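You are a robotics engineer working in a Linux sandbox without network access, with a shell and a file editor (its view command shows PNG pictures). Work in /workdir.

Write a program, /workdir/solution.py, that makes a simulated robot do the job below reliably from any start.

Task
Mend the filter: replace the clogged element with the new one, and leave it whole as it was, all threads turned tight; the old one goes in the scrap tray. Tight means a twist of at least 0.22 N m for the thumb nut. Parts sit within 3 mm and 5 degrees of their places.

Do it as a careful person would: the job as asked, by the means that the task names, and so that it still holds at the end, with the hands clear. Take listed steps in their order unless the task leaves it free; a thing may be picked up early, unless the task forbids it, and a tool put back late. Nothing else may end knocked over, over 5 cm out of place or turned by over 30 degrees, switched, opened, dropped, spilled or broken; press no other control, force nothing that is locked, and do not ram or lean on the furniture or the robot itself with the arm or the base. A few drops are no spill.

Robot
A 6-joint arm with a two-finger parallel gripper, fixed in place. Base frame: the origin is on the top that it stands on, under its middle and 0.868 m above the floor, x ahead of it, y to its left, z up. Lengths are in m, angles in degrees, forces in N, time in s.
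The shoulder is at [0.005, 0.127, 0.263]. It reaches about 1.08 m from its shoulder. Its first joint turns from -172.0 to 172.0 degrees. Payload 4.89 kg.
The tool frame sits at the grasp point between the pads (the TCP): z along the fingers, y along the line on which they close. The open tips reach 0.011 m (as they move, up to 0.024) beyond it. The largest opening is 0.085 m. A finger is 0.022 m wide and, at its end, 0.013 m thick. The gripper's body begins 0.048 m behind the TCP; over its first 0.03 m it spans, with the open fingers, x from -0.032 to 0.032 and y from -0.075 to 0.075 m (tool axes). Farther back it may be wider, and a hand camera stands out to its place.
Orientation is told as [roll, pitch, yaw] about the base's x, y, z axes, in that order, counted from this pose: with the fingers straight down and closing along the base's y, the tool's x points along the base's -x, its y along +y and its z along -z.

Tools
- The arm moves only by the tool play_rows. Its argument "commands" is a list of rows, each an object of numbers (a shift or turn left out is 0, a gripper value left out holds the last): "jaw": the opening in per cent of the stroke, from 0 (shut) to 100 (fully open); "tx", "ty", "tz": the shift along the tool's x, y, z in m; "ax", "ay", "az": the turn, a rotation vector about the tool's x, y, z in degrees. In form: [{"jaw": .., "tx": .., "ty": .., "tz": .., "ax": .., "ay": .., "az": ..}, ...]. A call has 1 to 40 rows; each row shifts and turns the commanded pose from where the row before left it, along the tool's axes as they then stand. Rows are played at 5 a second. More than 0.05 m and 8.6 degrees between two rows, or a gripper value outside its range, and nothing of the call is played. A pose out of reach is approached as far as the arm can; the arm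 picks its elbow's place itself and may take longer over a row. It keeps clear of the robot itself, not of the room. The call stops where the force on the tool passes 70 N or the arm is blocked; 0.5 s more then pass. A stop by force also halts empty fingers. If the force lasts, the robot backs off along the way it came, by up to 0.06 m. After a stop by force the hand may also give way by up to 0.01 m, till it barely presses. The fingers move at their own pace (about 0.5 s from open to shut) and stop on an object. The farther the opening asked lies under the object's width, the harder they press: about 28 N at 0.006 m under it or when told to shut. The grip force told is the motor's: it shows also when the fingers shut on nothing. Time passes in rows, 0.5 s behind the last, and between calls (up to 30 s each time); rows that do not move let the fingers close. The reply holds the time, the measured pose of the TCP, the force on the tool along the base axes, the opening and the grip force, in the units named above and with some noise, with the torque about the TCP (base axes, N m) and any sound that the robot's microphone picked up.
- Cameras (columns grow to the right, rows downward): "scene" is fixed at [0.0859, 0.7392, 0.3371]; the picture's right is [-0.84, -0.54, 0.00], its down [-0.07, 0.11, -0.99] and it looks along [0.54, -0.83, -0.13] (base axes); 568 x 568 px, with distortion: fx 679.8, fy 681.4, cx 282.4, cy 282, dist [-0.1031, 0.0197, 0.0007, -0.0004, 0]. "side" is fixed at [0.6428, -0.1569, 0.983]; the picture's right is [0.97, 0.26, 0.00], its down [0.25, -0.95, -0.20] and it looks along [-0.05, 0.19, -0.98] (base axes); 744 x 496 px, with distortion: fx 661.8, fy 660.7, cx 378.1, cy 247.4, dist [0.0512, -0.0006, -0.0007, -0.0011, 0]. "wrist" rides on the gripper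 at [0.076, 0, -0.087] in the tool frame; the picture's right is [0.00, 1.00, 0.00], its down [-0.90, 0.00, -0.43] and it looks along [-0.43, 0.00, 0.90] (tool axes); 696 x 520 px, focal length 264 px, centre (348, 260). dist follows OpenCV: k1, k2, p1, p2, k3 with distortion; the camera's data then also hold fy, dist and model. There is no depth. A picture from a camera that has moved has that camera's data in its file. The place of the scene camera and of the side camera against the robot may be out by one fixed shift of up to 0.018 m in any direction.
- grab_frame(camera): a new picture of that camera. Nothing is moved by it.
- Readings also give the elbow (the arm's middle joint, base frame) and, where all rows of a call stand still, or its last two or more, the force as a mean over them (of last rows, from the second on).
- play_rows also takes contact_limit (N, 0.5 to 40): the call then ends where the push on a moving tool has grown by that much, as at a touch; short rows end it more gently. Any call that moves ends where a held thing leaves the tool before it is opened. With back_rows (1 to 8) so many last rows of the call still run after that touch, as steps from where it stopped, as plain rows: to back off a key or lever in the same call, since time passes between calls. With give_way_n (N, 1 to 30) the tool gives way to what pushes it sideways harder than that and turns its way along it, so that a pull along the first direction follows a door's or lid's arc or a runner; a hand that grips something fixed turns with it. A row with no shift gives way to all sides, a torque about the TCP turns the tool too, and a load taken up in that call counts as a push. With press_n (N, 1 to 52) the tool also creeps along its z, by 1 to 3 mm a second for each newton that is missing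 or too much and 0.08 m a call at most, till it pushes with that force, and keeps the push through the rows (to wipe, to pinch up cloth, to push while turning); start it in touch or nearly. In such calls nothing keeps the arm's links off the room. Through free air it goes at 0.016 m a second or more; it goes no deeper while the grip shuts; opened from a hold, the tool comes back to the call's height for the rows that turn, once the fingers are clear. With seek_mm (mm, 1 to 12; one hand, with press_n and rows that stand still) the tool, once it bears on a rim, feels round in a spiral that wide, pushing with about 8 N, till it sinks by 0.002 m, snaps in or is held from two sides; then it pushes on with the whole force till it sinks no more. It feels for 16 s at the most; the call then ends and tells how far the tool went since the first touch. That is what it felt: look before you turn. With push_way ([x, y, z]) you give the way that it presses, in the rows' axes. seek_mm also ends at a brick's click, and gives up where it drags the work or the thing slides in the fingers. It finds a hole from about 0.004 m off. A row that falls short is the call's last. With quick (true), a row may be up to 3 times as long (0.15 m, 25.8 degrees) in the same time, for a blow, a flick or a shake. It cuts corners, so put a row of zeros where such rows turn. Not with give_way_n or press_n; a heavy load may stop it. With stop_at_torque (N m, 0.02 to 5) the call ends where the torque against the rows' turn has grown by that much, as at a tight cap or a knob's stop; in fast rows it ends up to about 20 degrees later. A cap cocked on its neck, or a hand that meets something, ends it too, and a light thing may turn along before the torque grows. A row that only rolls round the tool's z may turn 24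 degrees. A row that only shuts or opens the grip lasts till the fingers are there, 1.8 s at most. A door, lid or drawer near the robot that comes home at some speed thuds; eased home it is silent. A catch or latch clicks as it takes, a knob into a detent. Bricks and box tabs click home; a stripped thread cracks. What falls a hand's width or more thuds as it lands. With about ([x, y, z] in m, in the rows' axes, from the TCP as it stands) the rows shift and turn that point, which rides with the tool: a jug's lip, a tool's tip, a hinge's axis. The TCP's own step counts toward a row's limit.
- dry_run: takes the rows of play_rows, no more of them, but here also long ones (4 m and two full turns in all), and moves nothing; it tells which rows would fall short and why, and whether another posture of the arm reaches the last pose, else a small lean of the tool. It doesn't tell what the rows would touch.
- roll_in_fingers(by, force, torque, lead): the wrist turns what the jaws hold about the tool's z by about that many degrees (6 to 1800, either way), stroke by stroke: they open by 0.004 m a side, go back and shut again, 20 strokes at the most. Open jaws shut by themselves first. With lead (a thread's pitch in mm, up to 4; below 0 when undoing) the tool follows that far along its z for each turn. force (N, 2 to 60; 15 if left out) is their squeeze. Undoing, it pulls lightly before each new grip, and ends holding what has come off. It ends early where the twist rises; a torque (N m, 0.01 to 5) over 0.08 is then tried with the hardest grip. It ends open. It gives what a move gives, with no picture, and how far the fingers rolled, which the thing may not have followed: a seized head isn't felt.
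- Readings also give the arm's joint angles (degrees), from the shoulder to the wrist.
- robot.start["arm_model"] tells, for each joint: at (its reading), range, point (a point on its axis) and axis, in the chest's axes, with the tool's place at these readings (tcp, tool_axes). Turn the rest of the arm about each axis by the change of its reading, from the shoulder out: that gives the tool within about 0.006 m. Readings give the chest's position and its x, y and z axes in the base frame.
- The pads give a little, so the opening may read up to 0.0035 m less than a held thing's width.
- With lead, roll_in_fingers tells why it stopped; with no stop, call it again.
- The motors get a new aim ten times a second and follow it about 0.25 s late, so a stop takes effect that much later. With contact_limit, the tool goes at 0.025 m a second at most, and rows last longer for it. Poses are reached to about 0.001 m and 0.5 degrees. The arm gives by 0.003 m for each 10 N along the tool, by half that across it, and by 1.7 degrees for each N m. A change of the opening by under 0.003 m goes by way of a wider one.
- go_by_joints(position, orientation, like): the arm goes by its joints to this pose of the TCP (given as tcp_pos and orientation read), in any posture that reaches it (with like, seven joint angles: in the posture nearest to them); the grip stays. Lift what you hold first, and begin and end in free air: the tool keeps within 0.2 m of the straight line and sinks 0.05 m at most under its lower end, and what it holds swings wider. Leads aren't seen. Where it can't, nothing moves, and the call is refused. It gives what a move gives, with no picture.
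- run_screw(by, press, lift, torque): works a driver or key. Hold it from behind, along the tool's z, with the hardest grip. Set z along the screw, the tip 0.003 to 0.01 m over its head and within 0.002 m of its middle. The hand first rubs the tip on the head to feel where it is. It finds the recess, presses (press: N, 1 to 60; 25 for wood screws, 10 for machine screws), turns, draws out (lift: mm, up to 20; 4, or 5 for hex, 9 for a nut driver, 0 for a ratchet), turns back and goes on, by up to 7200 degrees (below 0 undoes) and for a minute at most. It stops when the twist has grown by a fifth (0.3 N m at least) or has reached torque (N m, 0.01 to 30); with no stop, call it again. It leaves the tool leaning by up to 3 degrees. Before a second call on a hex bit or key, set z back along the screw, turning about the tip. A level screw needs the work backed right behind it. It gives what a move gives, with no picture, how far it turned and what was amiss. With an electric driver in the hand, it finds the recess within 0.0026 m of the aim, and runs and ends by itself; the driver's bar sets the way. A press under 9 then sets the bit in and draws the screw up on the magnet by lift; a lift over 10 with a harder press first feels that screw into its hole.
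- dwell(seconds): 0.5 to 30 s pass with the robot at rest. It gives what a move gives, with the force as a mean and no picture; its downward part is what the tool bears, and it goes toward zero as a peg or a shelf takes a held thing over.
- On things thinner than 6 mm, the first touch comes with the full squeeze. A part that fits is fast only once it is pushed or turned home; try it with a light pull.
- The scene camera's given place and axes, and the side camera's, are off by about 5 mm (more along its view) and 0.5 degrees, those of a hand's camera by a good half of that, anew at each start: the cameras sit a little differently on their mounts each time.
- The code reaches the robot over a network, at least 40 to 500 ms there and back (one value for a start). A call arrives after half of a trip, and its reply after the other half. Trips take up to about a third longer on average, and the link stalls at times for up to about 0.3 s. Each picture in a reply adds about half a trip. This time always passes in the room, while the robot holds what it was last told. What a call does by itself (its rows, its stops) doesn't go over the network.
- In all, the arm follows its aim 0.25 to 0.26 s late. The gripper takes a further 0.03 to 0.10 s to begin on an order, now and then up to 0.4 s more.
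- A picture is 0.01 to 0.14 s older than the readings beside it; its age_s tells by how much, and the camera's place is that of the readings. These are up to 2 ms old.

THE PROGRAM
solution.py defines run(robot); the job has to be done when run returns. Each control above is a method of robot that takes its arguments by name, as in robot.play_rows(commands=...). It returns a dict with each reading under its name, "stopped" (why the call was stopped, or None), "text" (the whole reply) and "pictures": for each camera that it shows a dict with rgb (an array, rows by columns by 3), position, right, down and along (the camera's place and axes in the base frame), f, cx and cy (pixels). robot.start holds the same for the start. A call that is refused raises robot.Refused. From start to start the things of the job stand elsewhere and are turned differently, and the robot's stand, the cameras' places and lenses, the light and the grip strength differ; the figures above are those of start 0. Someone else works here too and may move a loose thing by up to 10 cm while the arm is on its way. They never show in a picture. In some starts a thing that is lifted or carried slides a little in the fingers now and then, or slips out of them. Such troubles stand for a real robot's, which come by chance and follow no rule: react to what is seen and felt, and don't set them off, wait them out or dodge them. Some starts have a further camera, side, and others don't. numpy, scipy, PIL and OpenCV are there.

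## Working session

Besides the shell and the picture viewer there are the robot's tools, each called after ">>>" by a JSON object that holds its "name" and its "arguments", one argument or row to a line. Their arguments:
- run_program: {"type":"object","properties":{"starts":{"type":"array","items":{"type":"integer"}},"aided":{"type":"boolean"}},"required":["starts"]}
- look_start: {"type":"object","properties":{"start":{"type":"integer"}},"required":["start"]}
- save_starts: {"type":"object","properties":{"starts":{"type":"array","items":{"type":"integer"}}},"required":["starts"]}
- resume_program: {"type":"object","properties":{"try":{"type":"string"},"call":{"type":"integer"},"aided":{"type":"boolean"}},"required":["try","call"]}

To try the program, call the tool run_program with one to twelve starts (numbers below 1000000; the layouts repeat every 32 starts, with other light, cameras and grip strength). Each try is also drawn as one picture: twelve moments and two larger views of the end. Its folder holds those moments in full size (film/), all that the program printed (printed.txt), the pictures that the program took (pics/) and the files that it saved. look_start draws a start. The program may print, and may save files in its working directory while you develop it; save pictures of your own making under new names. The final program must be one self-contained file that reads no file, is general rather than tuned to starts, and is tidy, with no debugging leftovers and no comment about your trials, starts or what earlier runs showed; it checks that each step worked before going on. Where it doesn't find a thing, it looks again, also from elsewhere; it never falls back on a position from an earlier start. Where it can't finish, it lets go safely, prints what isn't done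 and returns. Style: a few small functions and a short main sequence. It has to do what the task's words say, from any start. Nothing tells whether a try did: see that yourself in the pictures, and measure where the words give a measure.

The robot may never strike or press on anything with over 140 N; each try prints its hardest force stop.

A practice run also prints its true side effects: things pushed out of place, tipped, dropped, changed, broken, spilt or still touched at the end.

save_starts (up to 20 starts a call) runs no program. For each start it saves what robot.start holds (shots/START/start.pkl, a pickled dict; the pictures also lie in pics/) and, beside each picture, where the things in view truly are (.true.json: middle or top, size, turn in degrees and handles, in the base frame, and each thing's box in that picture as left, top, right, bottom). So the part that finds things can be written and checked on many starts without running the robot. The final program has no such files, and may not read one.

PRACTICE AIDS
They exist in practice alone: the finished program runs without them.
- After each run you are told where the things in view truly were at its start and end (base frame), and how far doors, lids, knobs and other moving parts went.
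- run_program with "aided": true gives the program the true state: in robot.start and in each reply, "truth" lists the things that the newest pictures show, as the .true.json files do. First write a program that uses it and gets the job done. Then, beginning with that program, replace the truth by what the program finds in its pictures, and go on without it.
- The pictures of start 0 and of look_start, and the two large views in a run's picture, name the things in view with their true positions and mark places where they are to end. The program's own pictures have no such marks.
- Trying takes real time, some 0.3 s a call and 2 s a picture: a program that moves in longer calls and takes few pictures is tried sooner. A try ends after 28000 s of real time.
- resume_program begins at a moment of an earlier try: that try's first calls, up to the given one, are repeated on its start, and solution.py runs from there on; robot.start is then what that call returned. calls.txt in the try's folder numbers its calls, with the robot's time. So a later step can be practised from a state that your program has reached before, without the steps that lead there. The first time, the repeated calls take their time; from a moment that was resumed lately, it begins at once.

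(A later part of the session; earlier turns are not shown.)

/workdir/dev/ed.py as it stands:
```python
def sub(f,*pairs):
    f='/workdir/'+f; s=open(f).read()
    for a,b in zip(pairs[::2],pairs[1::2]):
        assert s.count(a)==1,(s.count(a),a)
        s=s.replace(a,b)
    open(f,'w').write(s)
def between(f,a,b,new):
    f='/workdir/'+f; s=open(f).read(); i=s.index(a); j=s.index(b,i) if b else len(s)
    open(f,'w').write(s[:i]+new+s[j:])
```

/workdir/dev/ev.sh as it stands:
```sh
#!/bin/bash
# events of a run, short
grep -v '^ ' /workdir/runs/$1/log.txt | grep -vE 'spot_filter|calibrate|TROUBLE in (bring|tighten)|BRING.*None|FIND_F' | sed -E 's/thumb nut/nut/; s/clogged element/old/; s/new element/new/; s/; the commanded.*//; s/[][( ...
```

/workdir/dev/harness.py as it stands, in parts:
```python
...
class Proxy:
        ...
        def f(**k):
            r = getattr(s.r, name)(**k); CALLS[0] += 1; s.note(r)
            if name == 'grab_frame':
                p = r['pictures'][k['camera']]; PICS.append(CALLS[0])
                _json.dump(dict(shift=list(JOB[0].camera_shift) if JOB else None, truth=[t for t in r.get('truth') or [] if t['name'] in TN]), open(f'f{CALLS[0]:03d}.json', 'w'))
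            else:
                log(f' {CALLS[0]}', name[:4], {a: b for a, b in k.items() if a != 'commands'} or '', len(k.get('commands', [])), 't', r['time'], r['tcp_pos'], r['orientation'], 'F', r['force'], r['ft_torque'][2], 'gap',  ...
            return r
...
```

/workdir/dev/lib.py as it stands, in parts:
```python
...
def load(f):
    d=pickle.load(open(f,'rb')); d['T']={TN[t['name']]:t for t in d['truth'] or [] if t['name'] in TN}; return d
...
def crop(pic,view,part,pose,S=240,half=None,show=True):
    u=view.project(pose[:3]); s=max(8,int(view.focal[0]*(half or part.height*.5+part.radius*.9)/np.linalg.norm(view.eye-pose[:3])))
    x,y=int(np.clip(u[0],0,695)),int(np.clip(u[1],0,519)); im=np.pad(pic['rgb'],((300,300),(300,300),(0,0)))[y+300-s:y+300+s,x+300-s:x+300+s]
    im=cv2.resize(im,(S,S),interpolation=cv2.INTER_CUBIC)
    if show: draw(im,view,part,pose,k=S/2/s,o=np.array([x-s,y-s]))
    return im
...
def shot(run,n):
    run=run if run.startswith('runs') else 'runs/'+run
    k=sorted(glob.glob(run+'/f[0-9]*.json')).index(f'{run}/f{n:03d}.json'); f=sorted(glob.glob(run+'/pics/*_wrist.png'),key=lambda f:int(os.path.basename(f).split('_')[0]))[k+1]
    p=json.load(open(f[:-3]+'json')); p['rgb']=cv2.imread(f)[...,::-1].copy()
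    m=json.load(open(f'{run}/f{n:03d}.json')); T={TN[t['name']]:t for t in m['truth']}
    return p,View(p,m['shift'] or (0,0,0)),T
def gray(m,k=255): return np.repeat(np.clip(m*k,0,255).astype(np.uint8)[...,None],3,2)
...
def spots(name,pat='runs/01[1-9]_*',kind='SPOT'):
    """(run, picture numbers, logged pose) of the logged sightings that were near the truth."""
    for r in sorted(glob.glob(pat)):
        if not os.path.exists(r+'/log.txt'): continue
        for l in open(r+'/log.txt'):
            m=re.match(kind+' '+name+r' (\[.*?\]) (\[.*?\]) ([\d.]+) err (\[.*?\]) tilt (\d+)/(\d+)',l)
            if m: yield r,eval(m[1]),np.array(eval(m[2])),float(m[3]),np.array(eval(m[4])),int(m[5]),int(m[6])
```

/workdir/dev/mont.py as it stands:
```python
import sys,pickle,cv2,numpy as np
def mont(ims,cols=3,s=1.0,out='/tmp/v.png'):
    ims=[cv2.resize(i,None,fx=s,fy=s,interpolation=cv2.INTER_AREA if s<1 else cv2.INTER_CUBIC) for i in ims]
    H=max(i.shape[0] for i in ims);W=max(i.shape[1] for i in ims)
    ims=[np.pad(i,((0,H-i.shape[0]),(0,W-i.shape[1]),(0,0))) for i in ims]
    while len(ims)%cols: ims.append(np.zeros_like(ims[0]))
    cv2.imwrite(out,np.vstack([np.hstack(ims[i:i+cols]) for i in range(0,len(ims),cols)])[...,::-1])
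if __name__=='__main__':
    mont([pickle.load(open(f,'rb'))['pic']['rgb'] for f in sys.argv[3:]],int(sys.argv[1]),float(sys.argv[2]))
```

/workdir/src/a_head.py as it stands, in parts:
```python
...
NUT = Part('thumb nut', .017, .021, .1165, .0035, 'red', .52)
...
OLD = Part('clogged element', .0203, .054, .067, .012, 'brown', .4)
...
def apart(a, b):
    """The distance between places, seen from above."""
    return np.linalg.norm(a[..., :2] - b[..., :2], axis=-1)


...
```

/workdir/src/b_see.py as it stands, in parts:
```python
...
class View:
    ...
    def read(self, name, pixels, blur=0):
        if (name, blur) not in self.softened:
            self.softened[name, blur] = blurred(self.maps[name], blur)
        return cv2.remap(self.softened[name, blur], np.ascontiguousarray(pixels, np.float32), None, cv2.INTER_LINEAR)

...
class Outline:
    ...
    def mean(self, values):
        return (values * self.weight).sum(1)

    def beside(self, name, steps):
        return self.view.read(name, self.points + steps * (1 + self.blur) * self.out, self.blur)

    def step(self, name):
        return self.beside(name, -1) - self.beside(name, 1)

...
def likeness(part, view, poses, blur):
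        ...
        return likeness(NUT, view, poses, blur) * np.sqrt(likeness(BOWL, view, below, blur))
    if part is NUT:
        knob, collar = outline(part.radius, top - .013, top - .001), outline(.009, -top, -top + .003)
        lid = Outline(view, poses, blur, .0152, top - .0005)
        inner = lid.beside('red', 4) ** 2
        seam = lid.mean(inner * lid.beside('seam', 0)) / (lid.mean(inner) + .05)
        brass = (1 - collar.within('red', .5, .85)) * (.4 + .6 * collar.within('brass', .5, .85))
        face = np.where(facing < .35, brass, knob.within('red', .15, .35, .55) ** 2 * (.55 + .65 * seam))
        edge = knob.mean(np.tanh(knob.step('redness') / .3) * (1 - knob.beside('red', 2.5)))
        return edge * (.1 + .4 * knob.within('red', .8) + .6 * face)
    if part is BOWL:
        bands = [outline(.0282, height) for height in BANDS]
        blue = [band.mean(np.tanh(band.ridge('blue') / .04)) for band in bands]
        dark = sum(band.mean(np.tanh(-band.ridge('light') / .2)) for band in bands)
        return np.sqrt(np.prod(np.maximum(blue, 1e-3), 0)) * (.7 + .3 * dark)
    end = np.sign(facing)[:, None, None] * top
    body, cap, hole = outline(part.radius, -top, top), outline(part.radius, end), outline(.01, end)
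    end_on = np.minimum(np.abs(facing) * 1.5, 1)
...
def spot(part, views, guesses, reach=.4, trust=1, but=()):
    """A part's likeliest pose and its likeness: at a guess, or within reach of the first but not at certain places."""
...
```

```bash
cd /workdir && dev/ev.sh 032_start175 | sed -n '4,24p'; grep -E "blocked" runs/032_start175/log.txt | grep "^ " | cut -c1-150; grep -B1 "TROUBLE in .* out of reach" runs/032_start175/log.txt | grep "^ " | cut -c1-150 | head -3
```

```text
UNSCREW None
DROPPED travel 9 .85 .035 .167
TROUBLE in put the held thing left the tool
SPOT nut 38 40 .843 .18 .017 .841 -.279 .464 .62 err -274.1 -39.4 6.2 tilt 62/180 18s
SPOT nut 42 44 .843 .184 .014 .782 -.161 .602 .42 err -274.2 -35.3 3.0 tilt 53/180 19s
SPOT nut 46 48 .843 .181 .014 .631 -.23 .741 .56 err -273.7 -38.0 2.8 tilt 42/180 12s
SPOT nut 50 52 .842 .183 .014 .769 -.133 .625 .44 err -274.6 -36.3 2.9 tilt 51/180 21s
SPOT nut 54 56 .84 .211 .061 -.974 -.068 .218 .54 err -277.2 -8.2 49.9 tilt 77/180 11s
SPOT nut 58 60 .843 .184 .014 .661 -.117 .741 .46 err -274.3 -35.5 2.8 tilt 42/180 10s
SPOT nut 62 64 .842 .184 .014 .759 -.105 .643 .44 err -275.0 -35.0 2.8 tilt 50/180 21s
SPOT nut 66 68 1.119 .219 .01 0 0 -1.0 .64 err 2.0 0 -.5 tilt 180/180 18s
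SPOT nut 70 72 1.118 .218 .01 0 0 -1.0 .53 err .9 -.7 -.5 tilt 180/180 11s
FIT pick nut 75 2.6 1.2 0 .56 err 3.6 .4 -.5 tilt 180/180
TROUBLE in pick stopped in row 12: the arm was blocked forearm on something outside
SPOT nut 84 86 1.118 .218 .01 0 0 -1.0 .56 err 1.0 -.7 -.5 tilt 180/180 9s
FIT pick nut 89 -1.1 -.1 0 .6 err -.2 -.9 -.5 tilt 180/180
TROUBLE in pick stopped in row 12: the arm was blocked forearm on something outside
SPOT nut 98 100 1.118 .219 .01 0 0 -1.0 .58 err 1.0 0 -.5 tilt 180/180 10s
FIT pick nut 103 0 -.4 0 .59 err 1.0 -.4 -.5 tilt 180/180
TROUBLE in pick stopped in row 13: the arm was blocked forearm on something outside
SPOT nut 112 114 1.118 .219 .01 0 0 -1.0 .58 err .8 0 -.5 tilt 180/180 10s
 77 play {'contact_limit': 5} 24 t 444.7 [1.1085, 0.2158, 0.0913] [-0.7, -51.4, 15.5] F [0.3, -0.5, -0.4] 0.01 gap 0.0566 j [2.3, 92.0, -8.3]   stoppe
 91 play {'contact_limit': 5} 24 t 479.1 [1.1066, 0.2179, 0.1011] [-0.9, -51.3, 15.8] F [-0.9, 0.6, 0.8] -0.02 gap 0.0563 j [2.4, 89.5, -8.5]   stoppe
 105 play {'contact_limit': 5} 24 t 512.4 [1.1033, 0.2163, 0.0892] [-0.6, -51.4, 15.6] F [0.4, 0.2, 0.4] -0.01 gap 0.0562 j [2.2, 89.7, -8.4]   stoppe
 119 play {'contact_limit': 5} 24 t 546.7 [1.1073, 0.2158, 0.1009] [-0.8, -51.1, 16.0] F [-0.3, -0.3, -0.4] 0.0 gap 0.0566 j [2.2, 90.4, -8.7]   stopp
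 130 play  14 t 575.4 [1.0921, 0.2198, 0.0693] [7.2, -39.6, 2.2] F [-0.1, 0.0, -0.4] 0.0 gap 0.0565 j [3.2, 92.7, 0.8]   
 140 play  11 t 603.8 [1.0937, 0.2113, 0.071] [-6.9, -38.7, 24.4] F [-0.4, 0.2, 1.1] 0.01 gap 0.0563 j [2.7, 93.9, -17.0]   
 150 play  14 t 632.7 [1.0939, 0.2192, 0.071] [7.6, -39.3, 1.6] F [-0.3, 0.1, 0.4] -0.01 gap 0.0564 j [3.1, 94.4, 1.2]   
```

View /workdir/runs/032_start175/film.png

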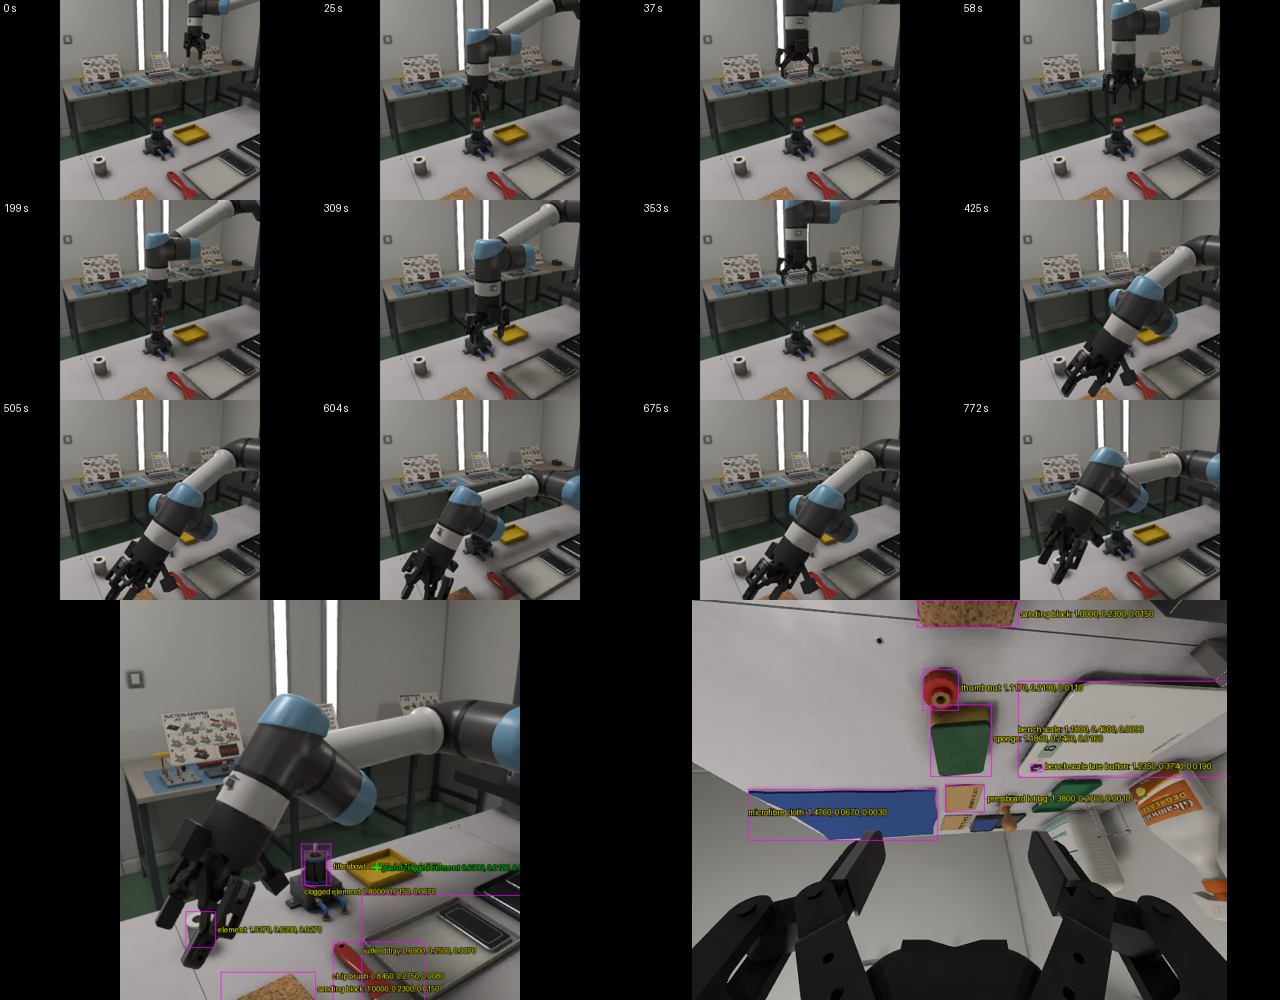

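```bash
cd /workdir && python3 - <<'EOF'
exec(open('dev/ed.py').read())
sub('src/b_see.py',"""        edge = knob.mean(np.tanh(knob.step('redness') / .3) * (1 - knob.beside('red', 2.5)))
        return edge * (.1""","""        alone = 1 - knob.beside('red', 2.5)
        edge = knob.mean(np.tanh(knob.step('redness') / .3) * alone) * knob.mean(alone) ** 2
        return edge * (.1""")
EOF
cat > dev/t34.py <<'EOF'
exec(open('dev/lib.py').read())
k=0
for r,ns,pose,score,err,t1,t2 in spots('thumb nut','runs/0[23]*'):
    false=np.linalg.norm(err)>30
    if not (false or score<.72): continue
    k+=1
    if k%2!=int(sys.argv[1]): continue
    vs=[shot(r,n)[1] for n in ns]
    p,s=spot(NUT,vs,pose,reach=.05)
    print('F' if false else 'T',r[-3:],ns[0],score,round(s,2),'' if apart(p,pose)<.02 else 'elsewhere',end=' | ',flush=True)
EOF
export OMP_NUM_THREADS=1; (python3 dev/t34.py 0 > dev/o0.txt & python3 dev/t34.py 1 > dev/o1.txt; wait); cat dev/o0.txt dev/o1.txt | tr '|' '\n' | sed 's/^ //' | sort | tr '\n' '|'
```

```text
F 163 150 0.54 0.37  |F 163 154 0.35 0.19  |F 163 158 0.51 0.35  |F 163 162 0.33 0.19  |F 163 164 0.54 0.36  |F 163 166 0.51 0.35  |F 163 168 0.33 0.19  |F 163 170 0.32 0.13  |F 163 174 0.39 0.19  |F 168 38 0.43 0.28  |F 168 42 0.35 0.2  |F 175 38 0.62 0.35  |F 175 42 0.42 0.24  |F 175 46 0.56 0.37  |F 175 50 0.44 0.24  |F 175 54 0.54 0.38 elsewhere |F 175 58 0.46 0.25  |F 175 62 0.44 0.24  |T 148 82 0.71 0.71  |T 156 38 0.7 0.7  |T 156 42 0.69 0.68  |T 156 53 0.71 0.71  |T 156 57 0.69 0.69  |T 156 75 0.68 0.68  |T 163 172 0.61 0.61  |T 163 178 0.44 0.44  |T 163 182 0.71 0.71  |T 163 195 0.7 0.7  |T 163 208 0.69 0.69  |T 163 221 0.69 0.69  |T 163 234 0.69 0.68  |T 163 247 0.71 0.71  |T 167 109 0.63 0.63  |T 167 135 0.68 0.68  |T 167 42 0.67 0.67  |T 167 57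 0.64 0.63  |T 167 70 0.71 0.71  |T 167 83 0.69 0.69  |T 168 50 0.67 0.67  |T 168 67 0.69 0.68  |T 168 71 0.57 0.57  |T 168 86 0.64 0.64  |T 175 112 0.58 0.58  |T 175 126 0.59 0.59  |T 175 136 0.61 0.61  |T 175 146 0.57 0.57  |T 175 156 0.57 0.57  |T 175 166 0.53 0.53  |T 175 176 0.53 0.53  |T 175 186 0.57 0.57  |T 175 66 0.64 0.64  |T 175 70 0.53 0.52  |T 175 84 0.56 0.55  |T 175 98 0.58 0.58  |
```

```bash
cd /workdir && cat > dev/t35.py <<'EOF'
exec(open('dev/lib.py').read())
T=[(r,ns,pose,score) for r,ns,pose,score,err,t1,t2 in spots('clogged element','runs/0[23]*') if np.linalg.norm(err)<10 and r>'runs/023']
seen=set(); L=[]
for t in sorted(T,key=lambda t:t[3]):
    if t[0] not in seen: seen.add(t[0]); L.append(t)
F=[(r,ns,p,s) for r,ns,n,p,s in (pickle.load(open(f,'rb')) for f in glob.glob('dev/fp_*_clo.pkl'))]
F=list({f[0]:f for f in F}.values())
pickle.dump((T,F),open('dev/old.pkl','wb'))
rows=[[],[],[],[]]
for k,(r,ns,pose,s) in enumerate(L[:6]+F[:4]):
    for j,n in enumerate(ns):
        p,v,_=shot(r,n)
        rows[2*j].append(crop(p,v,OLD,pose,S=140,show=False)); rows[2*j+1].append(crop(dict(rgb=gray(v.maps['brown'])),v,OLD,pose,S=140))
    print(r[-3:],round(s,2),end=' ')
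cv2.imwrite('dev/o.png',np.vstack([np.hstack(x) for x in rows])[...,::-1])
EOF
python3 dev/t35.py
```

```text
135 0.33 173 0.33 172 0.33 163 0.35 166 0.35 151 0.36 157 0.35 163 0.37 155 0.4 177 0.39 
```

View /workdir/dev/o.png

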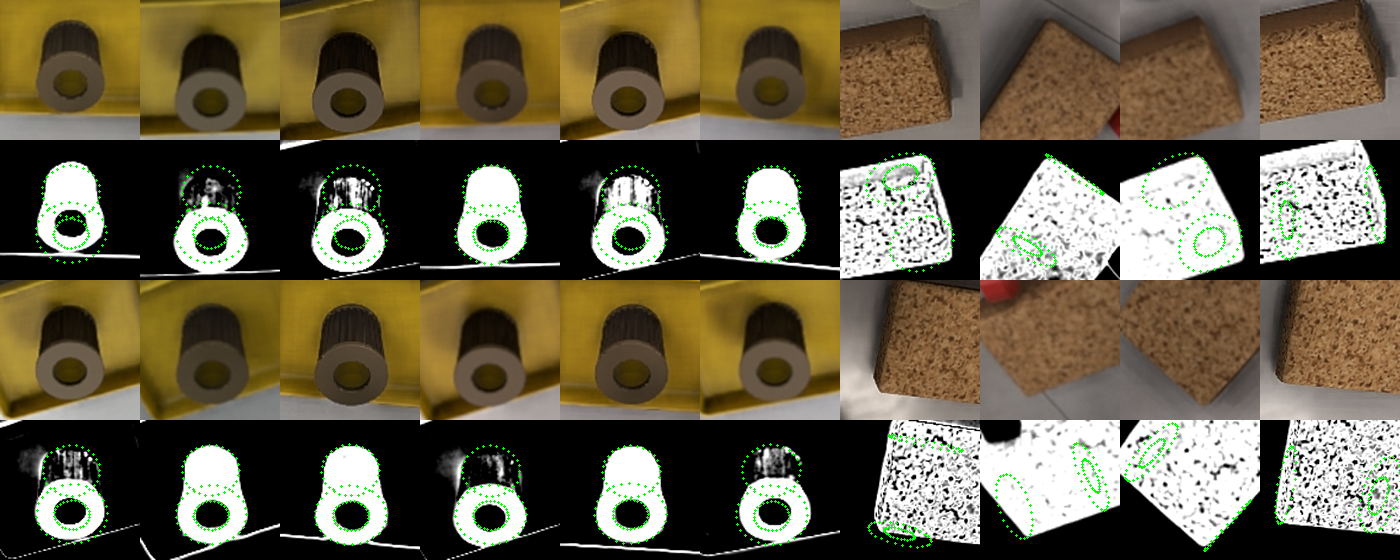

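```bash
cd /workdir; ls; wc -l src/*; cat src/a_head.py src/b_see.py
```

```text
__pycache__
dev
pics
runs
shots
solution.py
src
start0
tab.py
   64 src/a_head.py
  211 src/b_see.py
   34 src/c_bench.py
  126 src/d_arm.py
  464 src/e_job.py
  899 total
"""Mend the filter: nut off, bowl off, swap the element, bowl on, nut on and tight."""
from collections import namedtuple
from contextlib import suppress

import cv2
import numpy as np
from scipy import ndimage
from scipy.spatial.transform import Rotation

UP = np.array([0., 0., 1.])
ANY_WAY, SIDEWAYS = np.eye(6), np.eye(6)[:2]
RANDOM = np.random.default_rng(0)

# Every part is a cylinder. Its pose is six numbers: its middle and the way to its top.
# seat: the height of its middle on the filter; grip: how far over its middle the pads bear;
# sure: the likeness from which it is taken to be seen, even where it isn't expected.
Part = namedtuple('Part', 'name radius height seat grip colour sure')
NUT = Part('thumb nut', .017, .021, .1165, .0035, 'red', .52)
BOWL = Part('bowl', .027, .066, .073, .014, 'blue', .32)
OLD = Part('clogged element', .0203, .054, .067, .012, 'brown', .4)
NEW = Part('new element', .0203, .054, .067, .012, 'pleats', .4)
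FILTER = Part('filter', .027, .127, NUT.seat, 0, 'red', .1)  # all of it, placed by its nut
STUD_TOP, NUT_LOOSE, BASE_TOP, BASE_RADIUS = .117, .124, .045, .052
BANDS = -.0213, .0254  # the heights of the bowl's two blue bands over its middle
TRAY_SIZE, TRAY_FLOOR, TRAY_RIM = np.array([.13, .1]), .004, .022
PITCH, TWIST = 1.25, .4  # the nut's thread in mm; the twist to give it in N m
NUT_DEPTH = .015  # how far beyond the TCP the nut's middle is while it is turned


class Trouble(Exception):
    """A step didn't work."""


class Lost(Trouble):
    """A thing wasn't found, from wherever it was looked for."""


def unit(v):
    return v / (np.linalg.norm(v, axis=-1, keepdims=True) + 1e-9)


def at(place, z):
    return np.array([place[0], place[1], z])


def apart(a, b):
    """The distance between places, seen from above."""
    return np.linalg.norm(a[..., :2] - b[..., :2], axis=-1)


def upright(place, z):
    return np.r_[at(place, z), UP]


def half_height(part, poses):
    """How far a part reaches below its middle."""
    up = np.minimum(np.abs(poses[..., 5]), 1)
    return up * part.height / 2 + np.sqrt(1 - up ** 2) * part.radius


def circle(n):
    turn = np.arange(n) * 2 * np.pi / n
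    return np.stack([np.cos(turn), np.sin(turn)], 1)


# ---------------------------------------------------------------- seeing

def blurred(image, by):
    return cv2.GaussianBlur(image, (0, 0), by + .01)


def colour_maps(rgb):
    """How much each pixel looks like each material, judged against the grey of the room."""
    rgb = blurred(rgb.astype(np.float32), .6)
    level = rgb.mean(2)
    grey = (np.ptp(rgb, axis=2) < .3 * level) & (level > np.percentile(level, 60))
    r, g, b = np.moveaxis(rgb / np.median(rgb[grey], axis=0) + .04, 2, 0)
    light = np.log((r + g + b) / 3)
    warm, tint = (r - b) / (r + b), np.ptp([r, g, b], axis=0) / (r + g + b)
    redness = np.maximum(r - g - np.abs(g - b), 0)
    red = np.clip(redness / (r + g) / .2 - .4, 0, 1)
    pale = np.clip(2 - tint / .05, 0, 1) * np.clip(3 + light / .4, 0, 1)
    grain, edges = np.abs(light - blurred(light, 1.5)), np.abs(blurred(light, 1.5) - blurred(light, 3))
    maps = dict(light=light, seam=np.clip(grain / .03, 0, 1), red=red, redness=redness, pale=pale, blue=np.clip(-warm, 0, .4),
                brass=np.maximum(np.clip((g - b) / (g + b) / .2, 0, 1) * (r > g), rgb[..., 1] > 245),
                tray=np.clip((g - b) / (g + b) / .1 - 3, 0, 1) * (r > g),
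                brown=np.clip(2 - np.abs(warm - .23) / .09, 0, 1) * np.clip(-light / .2, 0, 1) * (1 - red),
                pleats=ndimage.grey_opening(pale * np.clip(blurred(grain - 1.4 * edges, 2) / .02, 0, 1), 9))
    return {name: m.astype(np.float32) for name, m in maps.items()}


class View:
    """A picture, and the camera that took it."""

    def __init__(self, picture, shift=(0, 0, 0)):
        self.axes = np.array([picture[k] for k in ('right', 'down', 'along')])
        self.eye = picture['position'] + np.dot(shift, self.axes)
        self.focal = np.array([picture['f'], picture.get('fy', picture['f'])])
        self.centre = np.array([picture['cx'], picture['cy']])
        rgb = picture['rgb']
        if picture.get('dist') is not None:
            lens = np.diag([*self.focal, 1.])
            lens[:2, 2] = self.centre
            rgb = cv2.undistort(rgb, lens, np.array(picture['dist'], float))
        self.maps = colour_maps(rgb)
        self.softened = {}

    def project(self, points):
        q = (points - self.eye) @ self.axes.T
        return (q[..., :2] / np.maximum(q[..., 2:], .01) * self.focal + self.centre).astype(np.float32)

    def read(self, name, pixels, blur=0):
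        if (name, blur) not in self.softened:
            self.softened[name, blur] = blurred(self.maps[name], blur)
        return cv2.remap(self.softened[name, blur], np.ascontiguousarray(pixels, np.float32), None, cv2.INTER_LINEAR)

    def places_of(self, name, heights):
        """Points at these heights behind pixels drawn by how much they show of a colour."""
        weight = self.maps[name].astype(float) ** 2 + 1e-9
        row, column = np.unravel_index(RANDOM.choice(weight.size, len(heights), p=weight.ravel() / weight.sum()), weight.shape)
        rays = np.c_[(np.c_[column, row] - self.centre) / self.focal, np.ones(len(row))] @ self.axes
        return self.eye + rays * ((heights - self.eye[2]) / np.minimum(rays[:, 2], -.01))[:, None]


class Outline:
    """The outline in a view of a disc or a cylinder on a part's axis, for many poses at once."""

    def __init__(self, view, poses, blur, radius, *heights):
        ways = circle(12 if blur > 1 else 28)
        middle, axis = poses[:, None, :3], poses[:, None, 3:]
        side = unit(np.cross(axis, view.eye - middle + 1e-6))
        rim = radius * (ways[:, :1] * side + ways[:, 1:] * np.cross(axis, side))
        corners = view.project(np.concatenate([middle + h * axis + rim for h in heights], 1))
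        self.middle = corners.mean(1, keepdims=True)
        if len(heights) > 1:
            corners = np.take_along_axis(corners, (corners @ ways.T.astype(np.float32)).argmax(1)[..., None], 1)
        edges = np.roll(corners, -1, 1) - corners
        self.points = np.concatenate([corners + t * edges for t in (.17, .5, .83)], 1)
        edges = np.tile(edges, (1, 3, 1))
        length = np.linalg.norm(edges, axis=2) + 1e-6
        normal = edges[..., ::-1] * np.float32([1, -1]) / length[..., None]
        self.out = normal * np.sign((normal * (self.points - self.middle)).sum(2, keepdims=True))
        self.weight, self.view, self.blur = length / length.sum(1, keepdims=True), view, blur

    def mean(self, values):
        return (values * self.weight).sum(1)

    def beside(self, name, steps):
        return self.view.read(name, self.points + steps * (1 + self.blur) * self.out, self.blur)

    def step(self, name):
        return self.beside(name, -1) - self.beside(name, 1)

    def ridge(self, name):
        wide = 3 / (1 + self.blur / 4)
        return (self.beside(name, 0) - (self.beside(name, -wide) + self.beside(name, wide)) / 2) * (1 + self.blur / 2)

    def within(self, name, *shares):
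        return np.mean([self.mean(self.view.read(name, self.middle + s * (self.points - self.middle))) for s in shares], 0)


def likeness(part, view, poses, blur):
    """From 0 to about 1: how well the part at each of these poses explains the picture."""
    def outline(radius, *heights):
        return Outline(view, poses, max(blur, part is NUT), radius, *heights)

    facing = (unit(view.eye - poses[:, :3]) * poses[:, 3:]).sum(1)
    top = part.height / 2
    if part is FILTER:
        below = poses - np.r_[UP, 0, 0, 0] * (NUT.seat - BOWL.seat)
        return likeness(NUT, view, poses, blur) * np.sqrt(likeness(BOWL, view, below, blur))
    if part is NUT:
        knob, collar = outline(part.radius, top - .013, top - .001), outline(.009, -top, -top + .003)
        lid = Outline(view, poses, blur, .0152, top - .0005)
        inner = lid.beside('red', 4) ** 2
        seam = lid.mean(inner * lid.beside('seam', 0)) / (lid.mean(inner) + .05)
        brass = (1 - collar.within('red', .5, .85)) * (.4 + .6 * collar.within('brass', .5, .85))
        face = np.where(facing < .35, brass, knob.within('red', .15, .35, .55) ** 2 * (.55 + .65 * seam))
        alone = 1 - knob.beside('red', 2.5)
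        edge = knob.mean(np.tanh(knob.step('redness') / .3) * alone) * knob.mean(alone) ** 2
        return edge * (.1 + .4 * knob.within('red', .8) + .6 * face)
    if part is BOWL:
        bands = [outline(.0282, height) for height in BANDS]
        blue = [band.mean(np.tanh(band.ridge('blue') / .04)) for band in bands]
        dark = sum(band.mean(np.tanh(-band.ridge('light') / .2)) for band in bands)
        return np.sqrt(np.prod(np.maximum(blue, 1e-3), 0)) * (.7 + .3 * dark)
    end = np.sign(facing)[:, None, None] * top
    body, cap, hole = outline(part.radius, -top, top), outline(part.radius, end), outline(.01, end)
    end_on = np.minimum(np.abs(facing) * 1.5, 1)
    bore = end_on * hole.mean(np.tanh(-hole.step('light') / .6))
    if part is OLD:
        return body.mean(body.step('brown')) * body.within('brown', .5, .8) * (1 + .3 * bore)
    edges = sum(o.mean(np.tanh(np.abs(o.step('light')) / .1)) for o in (body, cap)) / 2
    return edges * body.within('pale', .7, .9) * (.3 + bore + 1.5 * (1 - end_on) * body.within('pleats', .3, .6))


def refine(part, views, poses, spread, ways=ANY_WAY):
    """Improve the best of these poses by ever smaller random steps; gives a pose and its likeness."""
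    def score(poses, size):
        blurs = [round(min(3, size * v.focal[0] / np.linalg.norm(v.eye - poses[0, :3]) / 2)) for v in views]
        sunk = np.clip(half_height(part, poses) - poses[:, 2] - .006, 0, .01) / .01
        return np.mean([likeness(part, v, poses, blur) for v, blur in zip(views, blurs)], 0) * (1 - sunk)

    poses = np.atleast_2d(poses)
    for size in np.geomspace(spread, .0002, 16):
        poses = poses[np.argsort(-score(poses, size))[:max(3, int(size * 2e4))]]
        steps = RANDOM.normal(size=(len(poses), max(20, 300 // len(poses)), len(ways))) @ ways * size
        steps[:, 0] = 0
        tried = poses[:, None] + steps * np.repeat([.7, 30], 3)
        tried[..., 3:] = unit(tried[..., 3:])
        scores = score(tried.reshape(-1, 6), size).reshape(len(poses), -1)
        poses = tried[np.arange(len(poses)), scores.argmax(1)]
    return poses[scores.max(1).argmax()], scores.max()


def spot_filter(view, count=8000):
    """The likeliest pose of the whole filter in one picture, and its likeness."""
    places = view.places_of(FILTER.colour, np.full(count, FILTER.seat))
    places = places[np.linalg.norm(places, axis=1) < 1.1]
    return refine(FILTER, [view], np.c_[places, np.tile(UP, (len(places), 1))], .004, SIDEWAYS)


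def scatter(part, view, count=12000):
    """Random poses of a part, standing, lying or raised, where a view shows its colour."""
    axes = unit(np.c_[RANDOM.normal(size=(count, 2)), RANDOM.choice([0, 0, 0, 0, 1e3, -1e3], count)])
    raised = RANDOM.choice([0, 0, 0, .02, .05, part.seat], count) * RANDOM.random(count)
    places = view.places_of(part.colour, half_height(part, np.c_[axes, axes]) + raised)
    return np.c_[places + RANDOM.normal(size=(count, 3)) * [.7, .7, 0] * part.radius, axes]


def spot(part, views, guesses, reach=.4, trust=1, but=()):
    """A part's likeliest pose and its likeness: at a guess, or within reach of the first but not at certain places."""
    guesses, steps = np.atleast_2d(guesses), np.arange(-reach, reach, .006)
    standing = np.array([upright(guesses[0, :2] + (x, y), part.height / 2) for x in steps for y in steps])
    seeds = [guesses]
    for poses in standing, np.vstack([scatter(part, view) for view in views]):
        allowed = np.all([apart(poses, guesses[0]) < reach, *(apart(poses, place) > .03 for place in but)], 0)
        seeds.append(np.vstack([guesses[0], poses[allowed]]))
    fits = [refine(part, views, poses, .006) for poses in seeds]
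    pose, score = settle(part, views, *fits[np.argmax(np.multiply([score for _, score in fits], [trust, 1, 1]))])
    return (lid_end(views, pose) if part is BOWL else pose), score


def settle(part, views, pose, score):
    """Prefer a pose in which the part rests plainly, if that explains the views about as well."""
    level = unit(at(pose[3:], 0) + 1e-6)
    rests = [(np.r_[at(pose, part.height / 2), way * UP], SIDEWAYS) for way in (1, -1)]
    rests += [(np.r_[at(pose, part.radius), way * level], ANY_WAY[[0, 1, 3, 4]]) for way in (1, -1)]
    if part is NUT:
        rests.append((np.array([[*at(pose, .0138), *way * .67, .74] for way in circle(36)]), SIDEWAYS))
    raised = pose[2] > part.height / 2 + .02
    if raised:
        rests = [(upright(pose, pose[2]), ANY_WAY[:3])]
    rest = max((refine(part, views, guess, .003, ways) for guess, ways in rests), key=lambda fit: fit[1])
    pose, score = rest if rest[1] > .88 * score else (pose, score)
    axis = unit(pose[3:] * ([0, 0, 1] if abs(pose[5]) > (.99 if raised else .97) else [1, 1, 0] if abs(pose[5]) < .2 else 1))
    return np.r_[pose[:3], axis * (np.copysign(1, axis[2]) if part in (OLD, NEW) else 1)], score


def end_for_end(pose):
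    """The other pose of the bowl that puts its bands in the same places."""
    return np.r_[pose[:3] + sum(BANDS) * pose[3:], -pose[3:]]


def lid_end(views, pose):
    """Tell the bowl's ends apart by its clear rim and the hole in its lid; on the filter the lid is up."""
    if pose[2] > BOWL.seat - .01:
        return pose if pose[5] > 0 else end_for_end(pose)
    fit, _ = refine(BOWL, views, pose, .002, ANY_WAY[:3])
    poses, signs = np.array([fit, end_for_end(fit)]), 0
    for view in views:
        hole, body = Outline(view, poses, 0, .0045, .031), Outline(view, poses, 0, .0272, -.033, .031)
        signs += hole.mean(np.tanh(hole.step('light') / .05)) / 2 - body.mean(np.tanh(body.step('light') / .05))
    best = poses[signs.argmax()]
    return np.r_[at(best, pose[2]), best[3:]]
```

```bash
cd /workdir; cat src/c_bench.py
```

```text
class Bench:
    """The bench around the filter in cells of 2 mm: how clear each is, and how near to the brink."""

    def __init__(self, origin, views):
        steps = np.arange(-200, 200) * .002
        self.cells = at(origin, 0) + np.stack([*np.meshgrid(steps, steps, indexing='ij'), np.zeros((400, 400))], 2)
        self.bare = np.any([self.bare_in(view) for view in views], 0)
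        self.clearance = ndimage.distance_transform_edt(self.bare) * .002
        pale = np.max([view.read('pale', view.project(self.cells)) for view in views], 0)
        self.brink = blurred(1 - pale, 40)

    def bare_in(self, view):
        """The widest stretch of pale, even surface."""
        pixels = view.project(self.cells)
        light = cv2.medianBlur(view.read('light', pixels), 3)
        edges = np.abs(light - blurred(light, 1.5)) > .035
        even = ndimage.binary_opening((view.read('pale', pixels) > .5) & ~edges, iterations=2)
        patches, _ = ndimage.label(even)
        return patches == np.argmax(np.bincount(patches.ravel(), np.ravel(even)))

    def index(self, points):
        cell = np.clip(((points - self.cells[0, 0]) / .002).round().astype(int), 0, 399)
        return cell[..., 0], cell[..., 1]

    def tray_in(self, view):
        """The corners of the yellow tray, or None."""
        cells = self.cells + TRAY_RIM * UP
        patches, _ = ndimage.label(ndimage.binary_closing(view.read('tray', view.project(cells)) > .5))
        for patch in np.argsort(-np.bincount(patches.ravel())[1:])[:3]:
            box = cv2.minAreaRect(cells[patches == patch + 1][:, :2].astype(np.float32))
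            if np.abs(np.sort(box[1])[::-1] - TRAY_SIZE).max() < .015:
                return cv2.boxPoints(box)
```

```bash
cd /workdir; cat src/d_arm.py
```

```text
# ---------------------------------------------------------------- moving

SHOULDER, CAMERA = np.array([.06, 0, .263]), np.array([.076, 0, -.087])
# The ways the tool may point to look at something, and the ways to hold a part: its pose in the tool's axes.
LEANS = np.array([np.r_[way * np.sin(lean), -np.cos(lean)] for lean in np.radians(range(0, 50, 5)) for way in circle(12)])
HOLDS = np.array([[x, 0, z, np.sin(pitch), 0, -np.cos(pitch)] for pitch in np.radians(range(-140, 141, 10))
                  for x in (0, -.007, .007) for z in (.01, .013, .016, .019)]
                 + [[0, 0, .01, 0, y, 0] for y in (-1, 1)])
# Balls that stand for the hand (x, y, z, radius), and how far each goes out with the fingers.
HAND = np.array([[x, y * .006, .0165, .006, y] for x in (-.006, .006) for y in (-1, 1)]
                + [[0, y * out, z, r, y] for out, z, r in ((.008, -.005, .012), (.016, -.035, .016)) for y in (-1, 1)]
                + [[0, y * .053, -.065, .022, 0] for y in (-1, 1)]
                + [[0, 0, -.085, .04, 0], [0, 0, -.16, .045, 0], [.076, 0, -.1, .03, 0], [-.06, 0, -.1, .03, 0]])
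Posture = namedtuple('Posture', 'pan lift stretch link wrist')


def posture(tcp, along):
    """How the arm stands with the tool at these places, pointing these ways."""
    hub = tcp - .242 * along - SHOULDER
    pan = np.arctan2(hub[..., 1], hub[..., 0]) - np.arcsin(np.minimum(.134 / np.hypot(hub[..., 0], hub[..., 1]), 1))
    left = np.stack([-np.sin(pan), np.cos(pan), 0 * pan], -1)
    link = unit(np.cross(left, along))
    forearm = hub + .1 * link - .134 * left
    stretch = np.linalg.norm(forearm, axis=-1)
    lift = np.arccos(forearm[..., 2] / stretch) - np.arccos(np.clip((stretch ** 2 + .027) / .85 / stretch, -1, 1))
    wrist = np.stack([hub, hub + .1 * link, forearm], -2) + SHOULDER
    return Posture(np.degrees(pan), np.degrees(lift), stretch, link, wrist)


def tool_axes(tcp, along, roll):
    """The tool's axes where it points along a way and its last joint reads roll."""
    link, roll = posture(tcp, along).link, np.radians(roll)[..., None]
    x = np.cos(roll) * link + np.sin(roll) * np.cross(along, link)
    return np.stack([x, np.cross(along, x), along], -1)


def roll_of(tcp, axes):
    link = posture(tcp, axes[..., 2]).link
    return np.degrees(np.arctan2(-(axes[..., 1] * link).sum(-1), (axes[..., 0] * link).sum(-1)))


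def carried(hold, tcp, axes):
    """The pose of a part that is held so."""
    return np.concatenate([tcp + axes @ hold[:3], axes @ hold[3:]], -1)


def hands(holds, pose):
    """For each hold and each turn about the part's axis: the TCP and tool axes that give it this pose."""
    def frame(axis, side):
        return np.stack(np.broadcast_arrays(np.cross(side, axis), side, axis), -1)

    side = unit(np.cross(pose[3:], UP + 1e-3))
    sides = circle(24) @ [side, np.cross(pose[3:], side)]
    axes = frame(pose[3:], sides) @ frame(holds[:, 3:], np.where(holds[:, 4:5], [1, 0, 0], [0, 1, 0])).transpose(0, 2, 1)[:, None]
    return pose[:3] - (axes @ holds[:, None, :3, None])[..., 0], axes


class Arm:
    """Moves by poses in the base frame, and keeps track of the commanded pose."""

    def __init__(self, robot):
        self.robot, self.blocked_at = robot, []
        self.call('dwell', seconds=.5)
        self.aim = self.tcp, self.axes

    def call(self, name, **arguments):
        try:
            reply = getattr(self.robot, name)(**arguments)
        except self.robot.Refused as refusal:
            raise Trouble(refusal)
        self.tcp, self.gap, self.reply = np.array(reply['tcp_pos']), reply['finger_gap'], reply
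        self.axes = Rotation.from_euler('xyz', reply['orientation'], degrees=True).as_matrix() * [-1, 1, -1]
        return reply['stopped'] or ''.join(key for key in reply if key.startswith('out of reach'))

    def rows(self, poses, step):
        tcp, axes = self.aim
        for next_tcp, next_axes in poses:
            turn = Rotation.from_matrix(axes.T @ next_axes).as_rotvec(degrees=True)
            count = int(max(np.linalg.norm(next_tcp - tcp) / step, np.linalg.norm(turn) / 8.5)) + 1
            for _ in range(count):
                yield dict(zip(('tx', 'ty', 'tz', 'ax', 'ay', 'az'), (np.r_[(next_tcp - tcp) @ axes, turn] / count).tolist()))
                axes = axes @ Rotation.from_rotvec(turn / count, degrees=True).as_matrix()
            tcp = next_tcp

    def follow(self, poses, step=.035, **options):
        """Go through these poses; False where a touch ended it first."""
        rows, poses = list(self.rows(poses, step)), [self.aim, *poses]
        for first in range(0, len(rows), 40):
            stopped = self.feel('play_rows', commands=rows[first:first + 40], **options)
            if 'as much as was asked' in stopped:
                return False
            if 'blocked' in stopped:
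                self.back_out(poses)
            if stopped:
                raise Trouble(stopped)
        tcp, axes = poses[-1]
        miss = Rotation.from_matrix(axes.T @ self.axes)
        self.aim = tcp + .3 * (self.tcp - tcp), axes @ (miss ** .3).as_matrix()
        return True

    def back_out(self, poses):
        """Go back the way the arm came, and remember how it stood when it met something."""
        self.blocked_at.append(self.reply['joint angles'][:2])
        reached = np.argmin([np.linalg.norm(tcp - self.tcp) + np.linalg.norm(axes - self.axes) / 5 for tcp, axes in poses])
        self.feel('play_rows', commands=list(self.rows(poses[:max(reached, 1)][::-1], .025))[:40])

    def shift(self, by, **options):
        return self.follow([(self.aim[0] + by, self.aim[1])], **options)

    def lower(self, z, force):
        """Feel down to this height; False where a touch ended it first."""
        return self.shift((z - self.aim[0][2]) * UP, step=.004, contact_limit=force)

    def open_to(self, gap):
        self.call('play_rows', commands=[{'jaw': min(100., float(gap) / .00085)}, {}])

    def feel(self, name, **arguments):
        """A call in which the hand finds its own way; tells why it stopped."""
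        stopped = self.call(name, **arguments)
        self.aim = self.tcp, self.axes
        return stopped

    def seat(self):
        """Press down lightly and feel round, till what is held has sunk home."""
        self.feel('play_rows', commands=[{}] * 8, press_n=8, seek_mm=4, push_way=(-UP @ self.axes).tolist())
```

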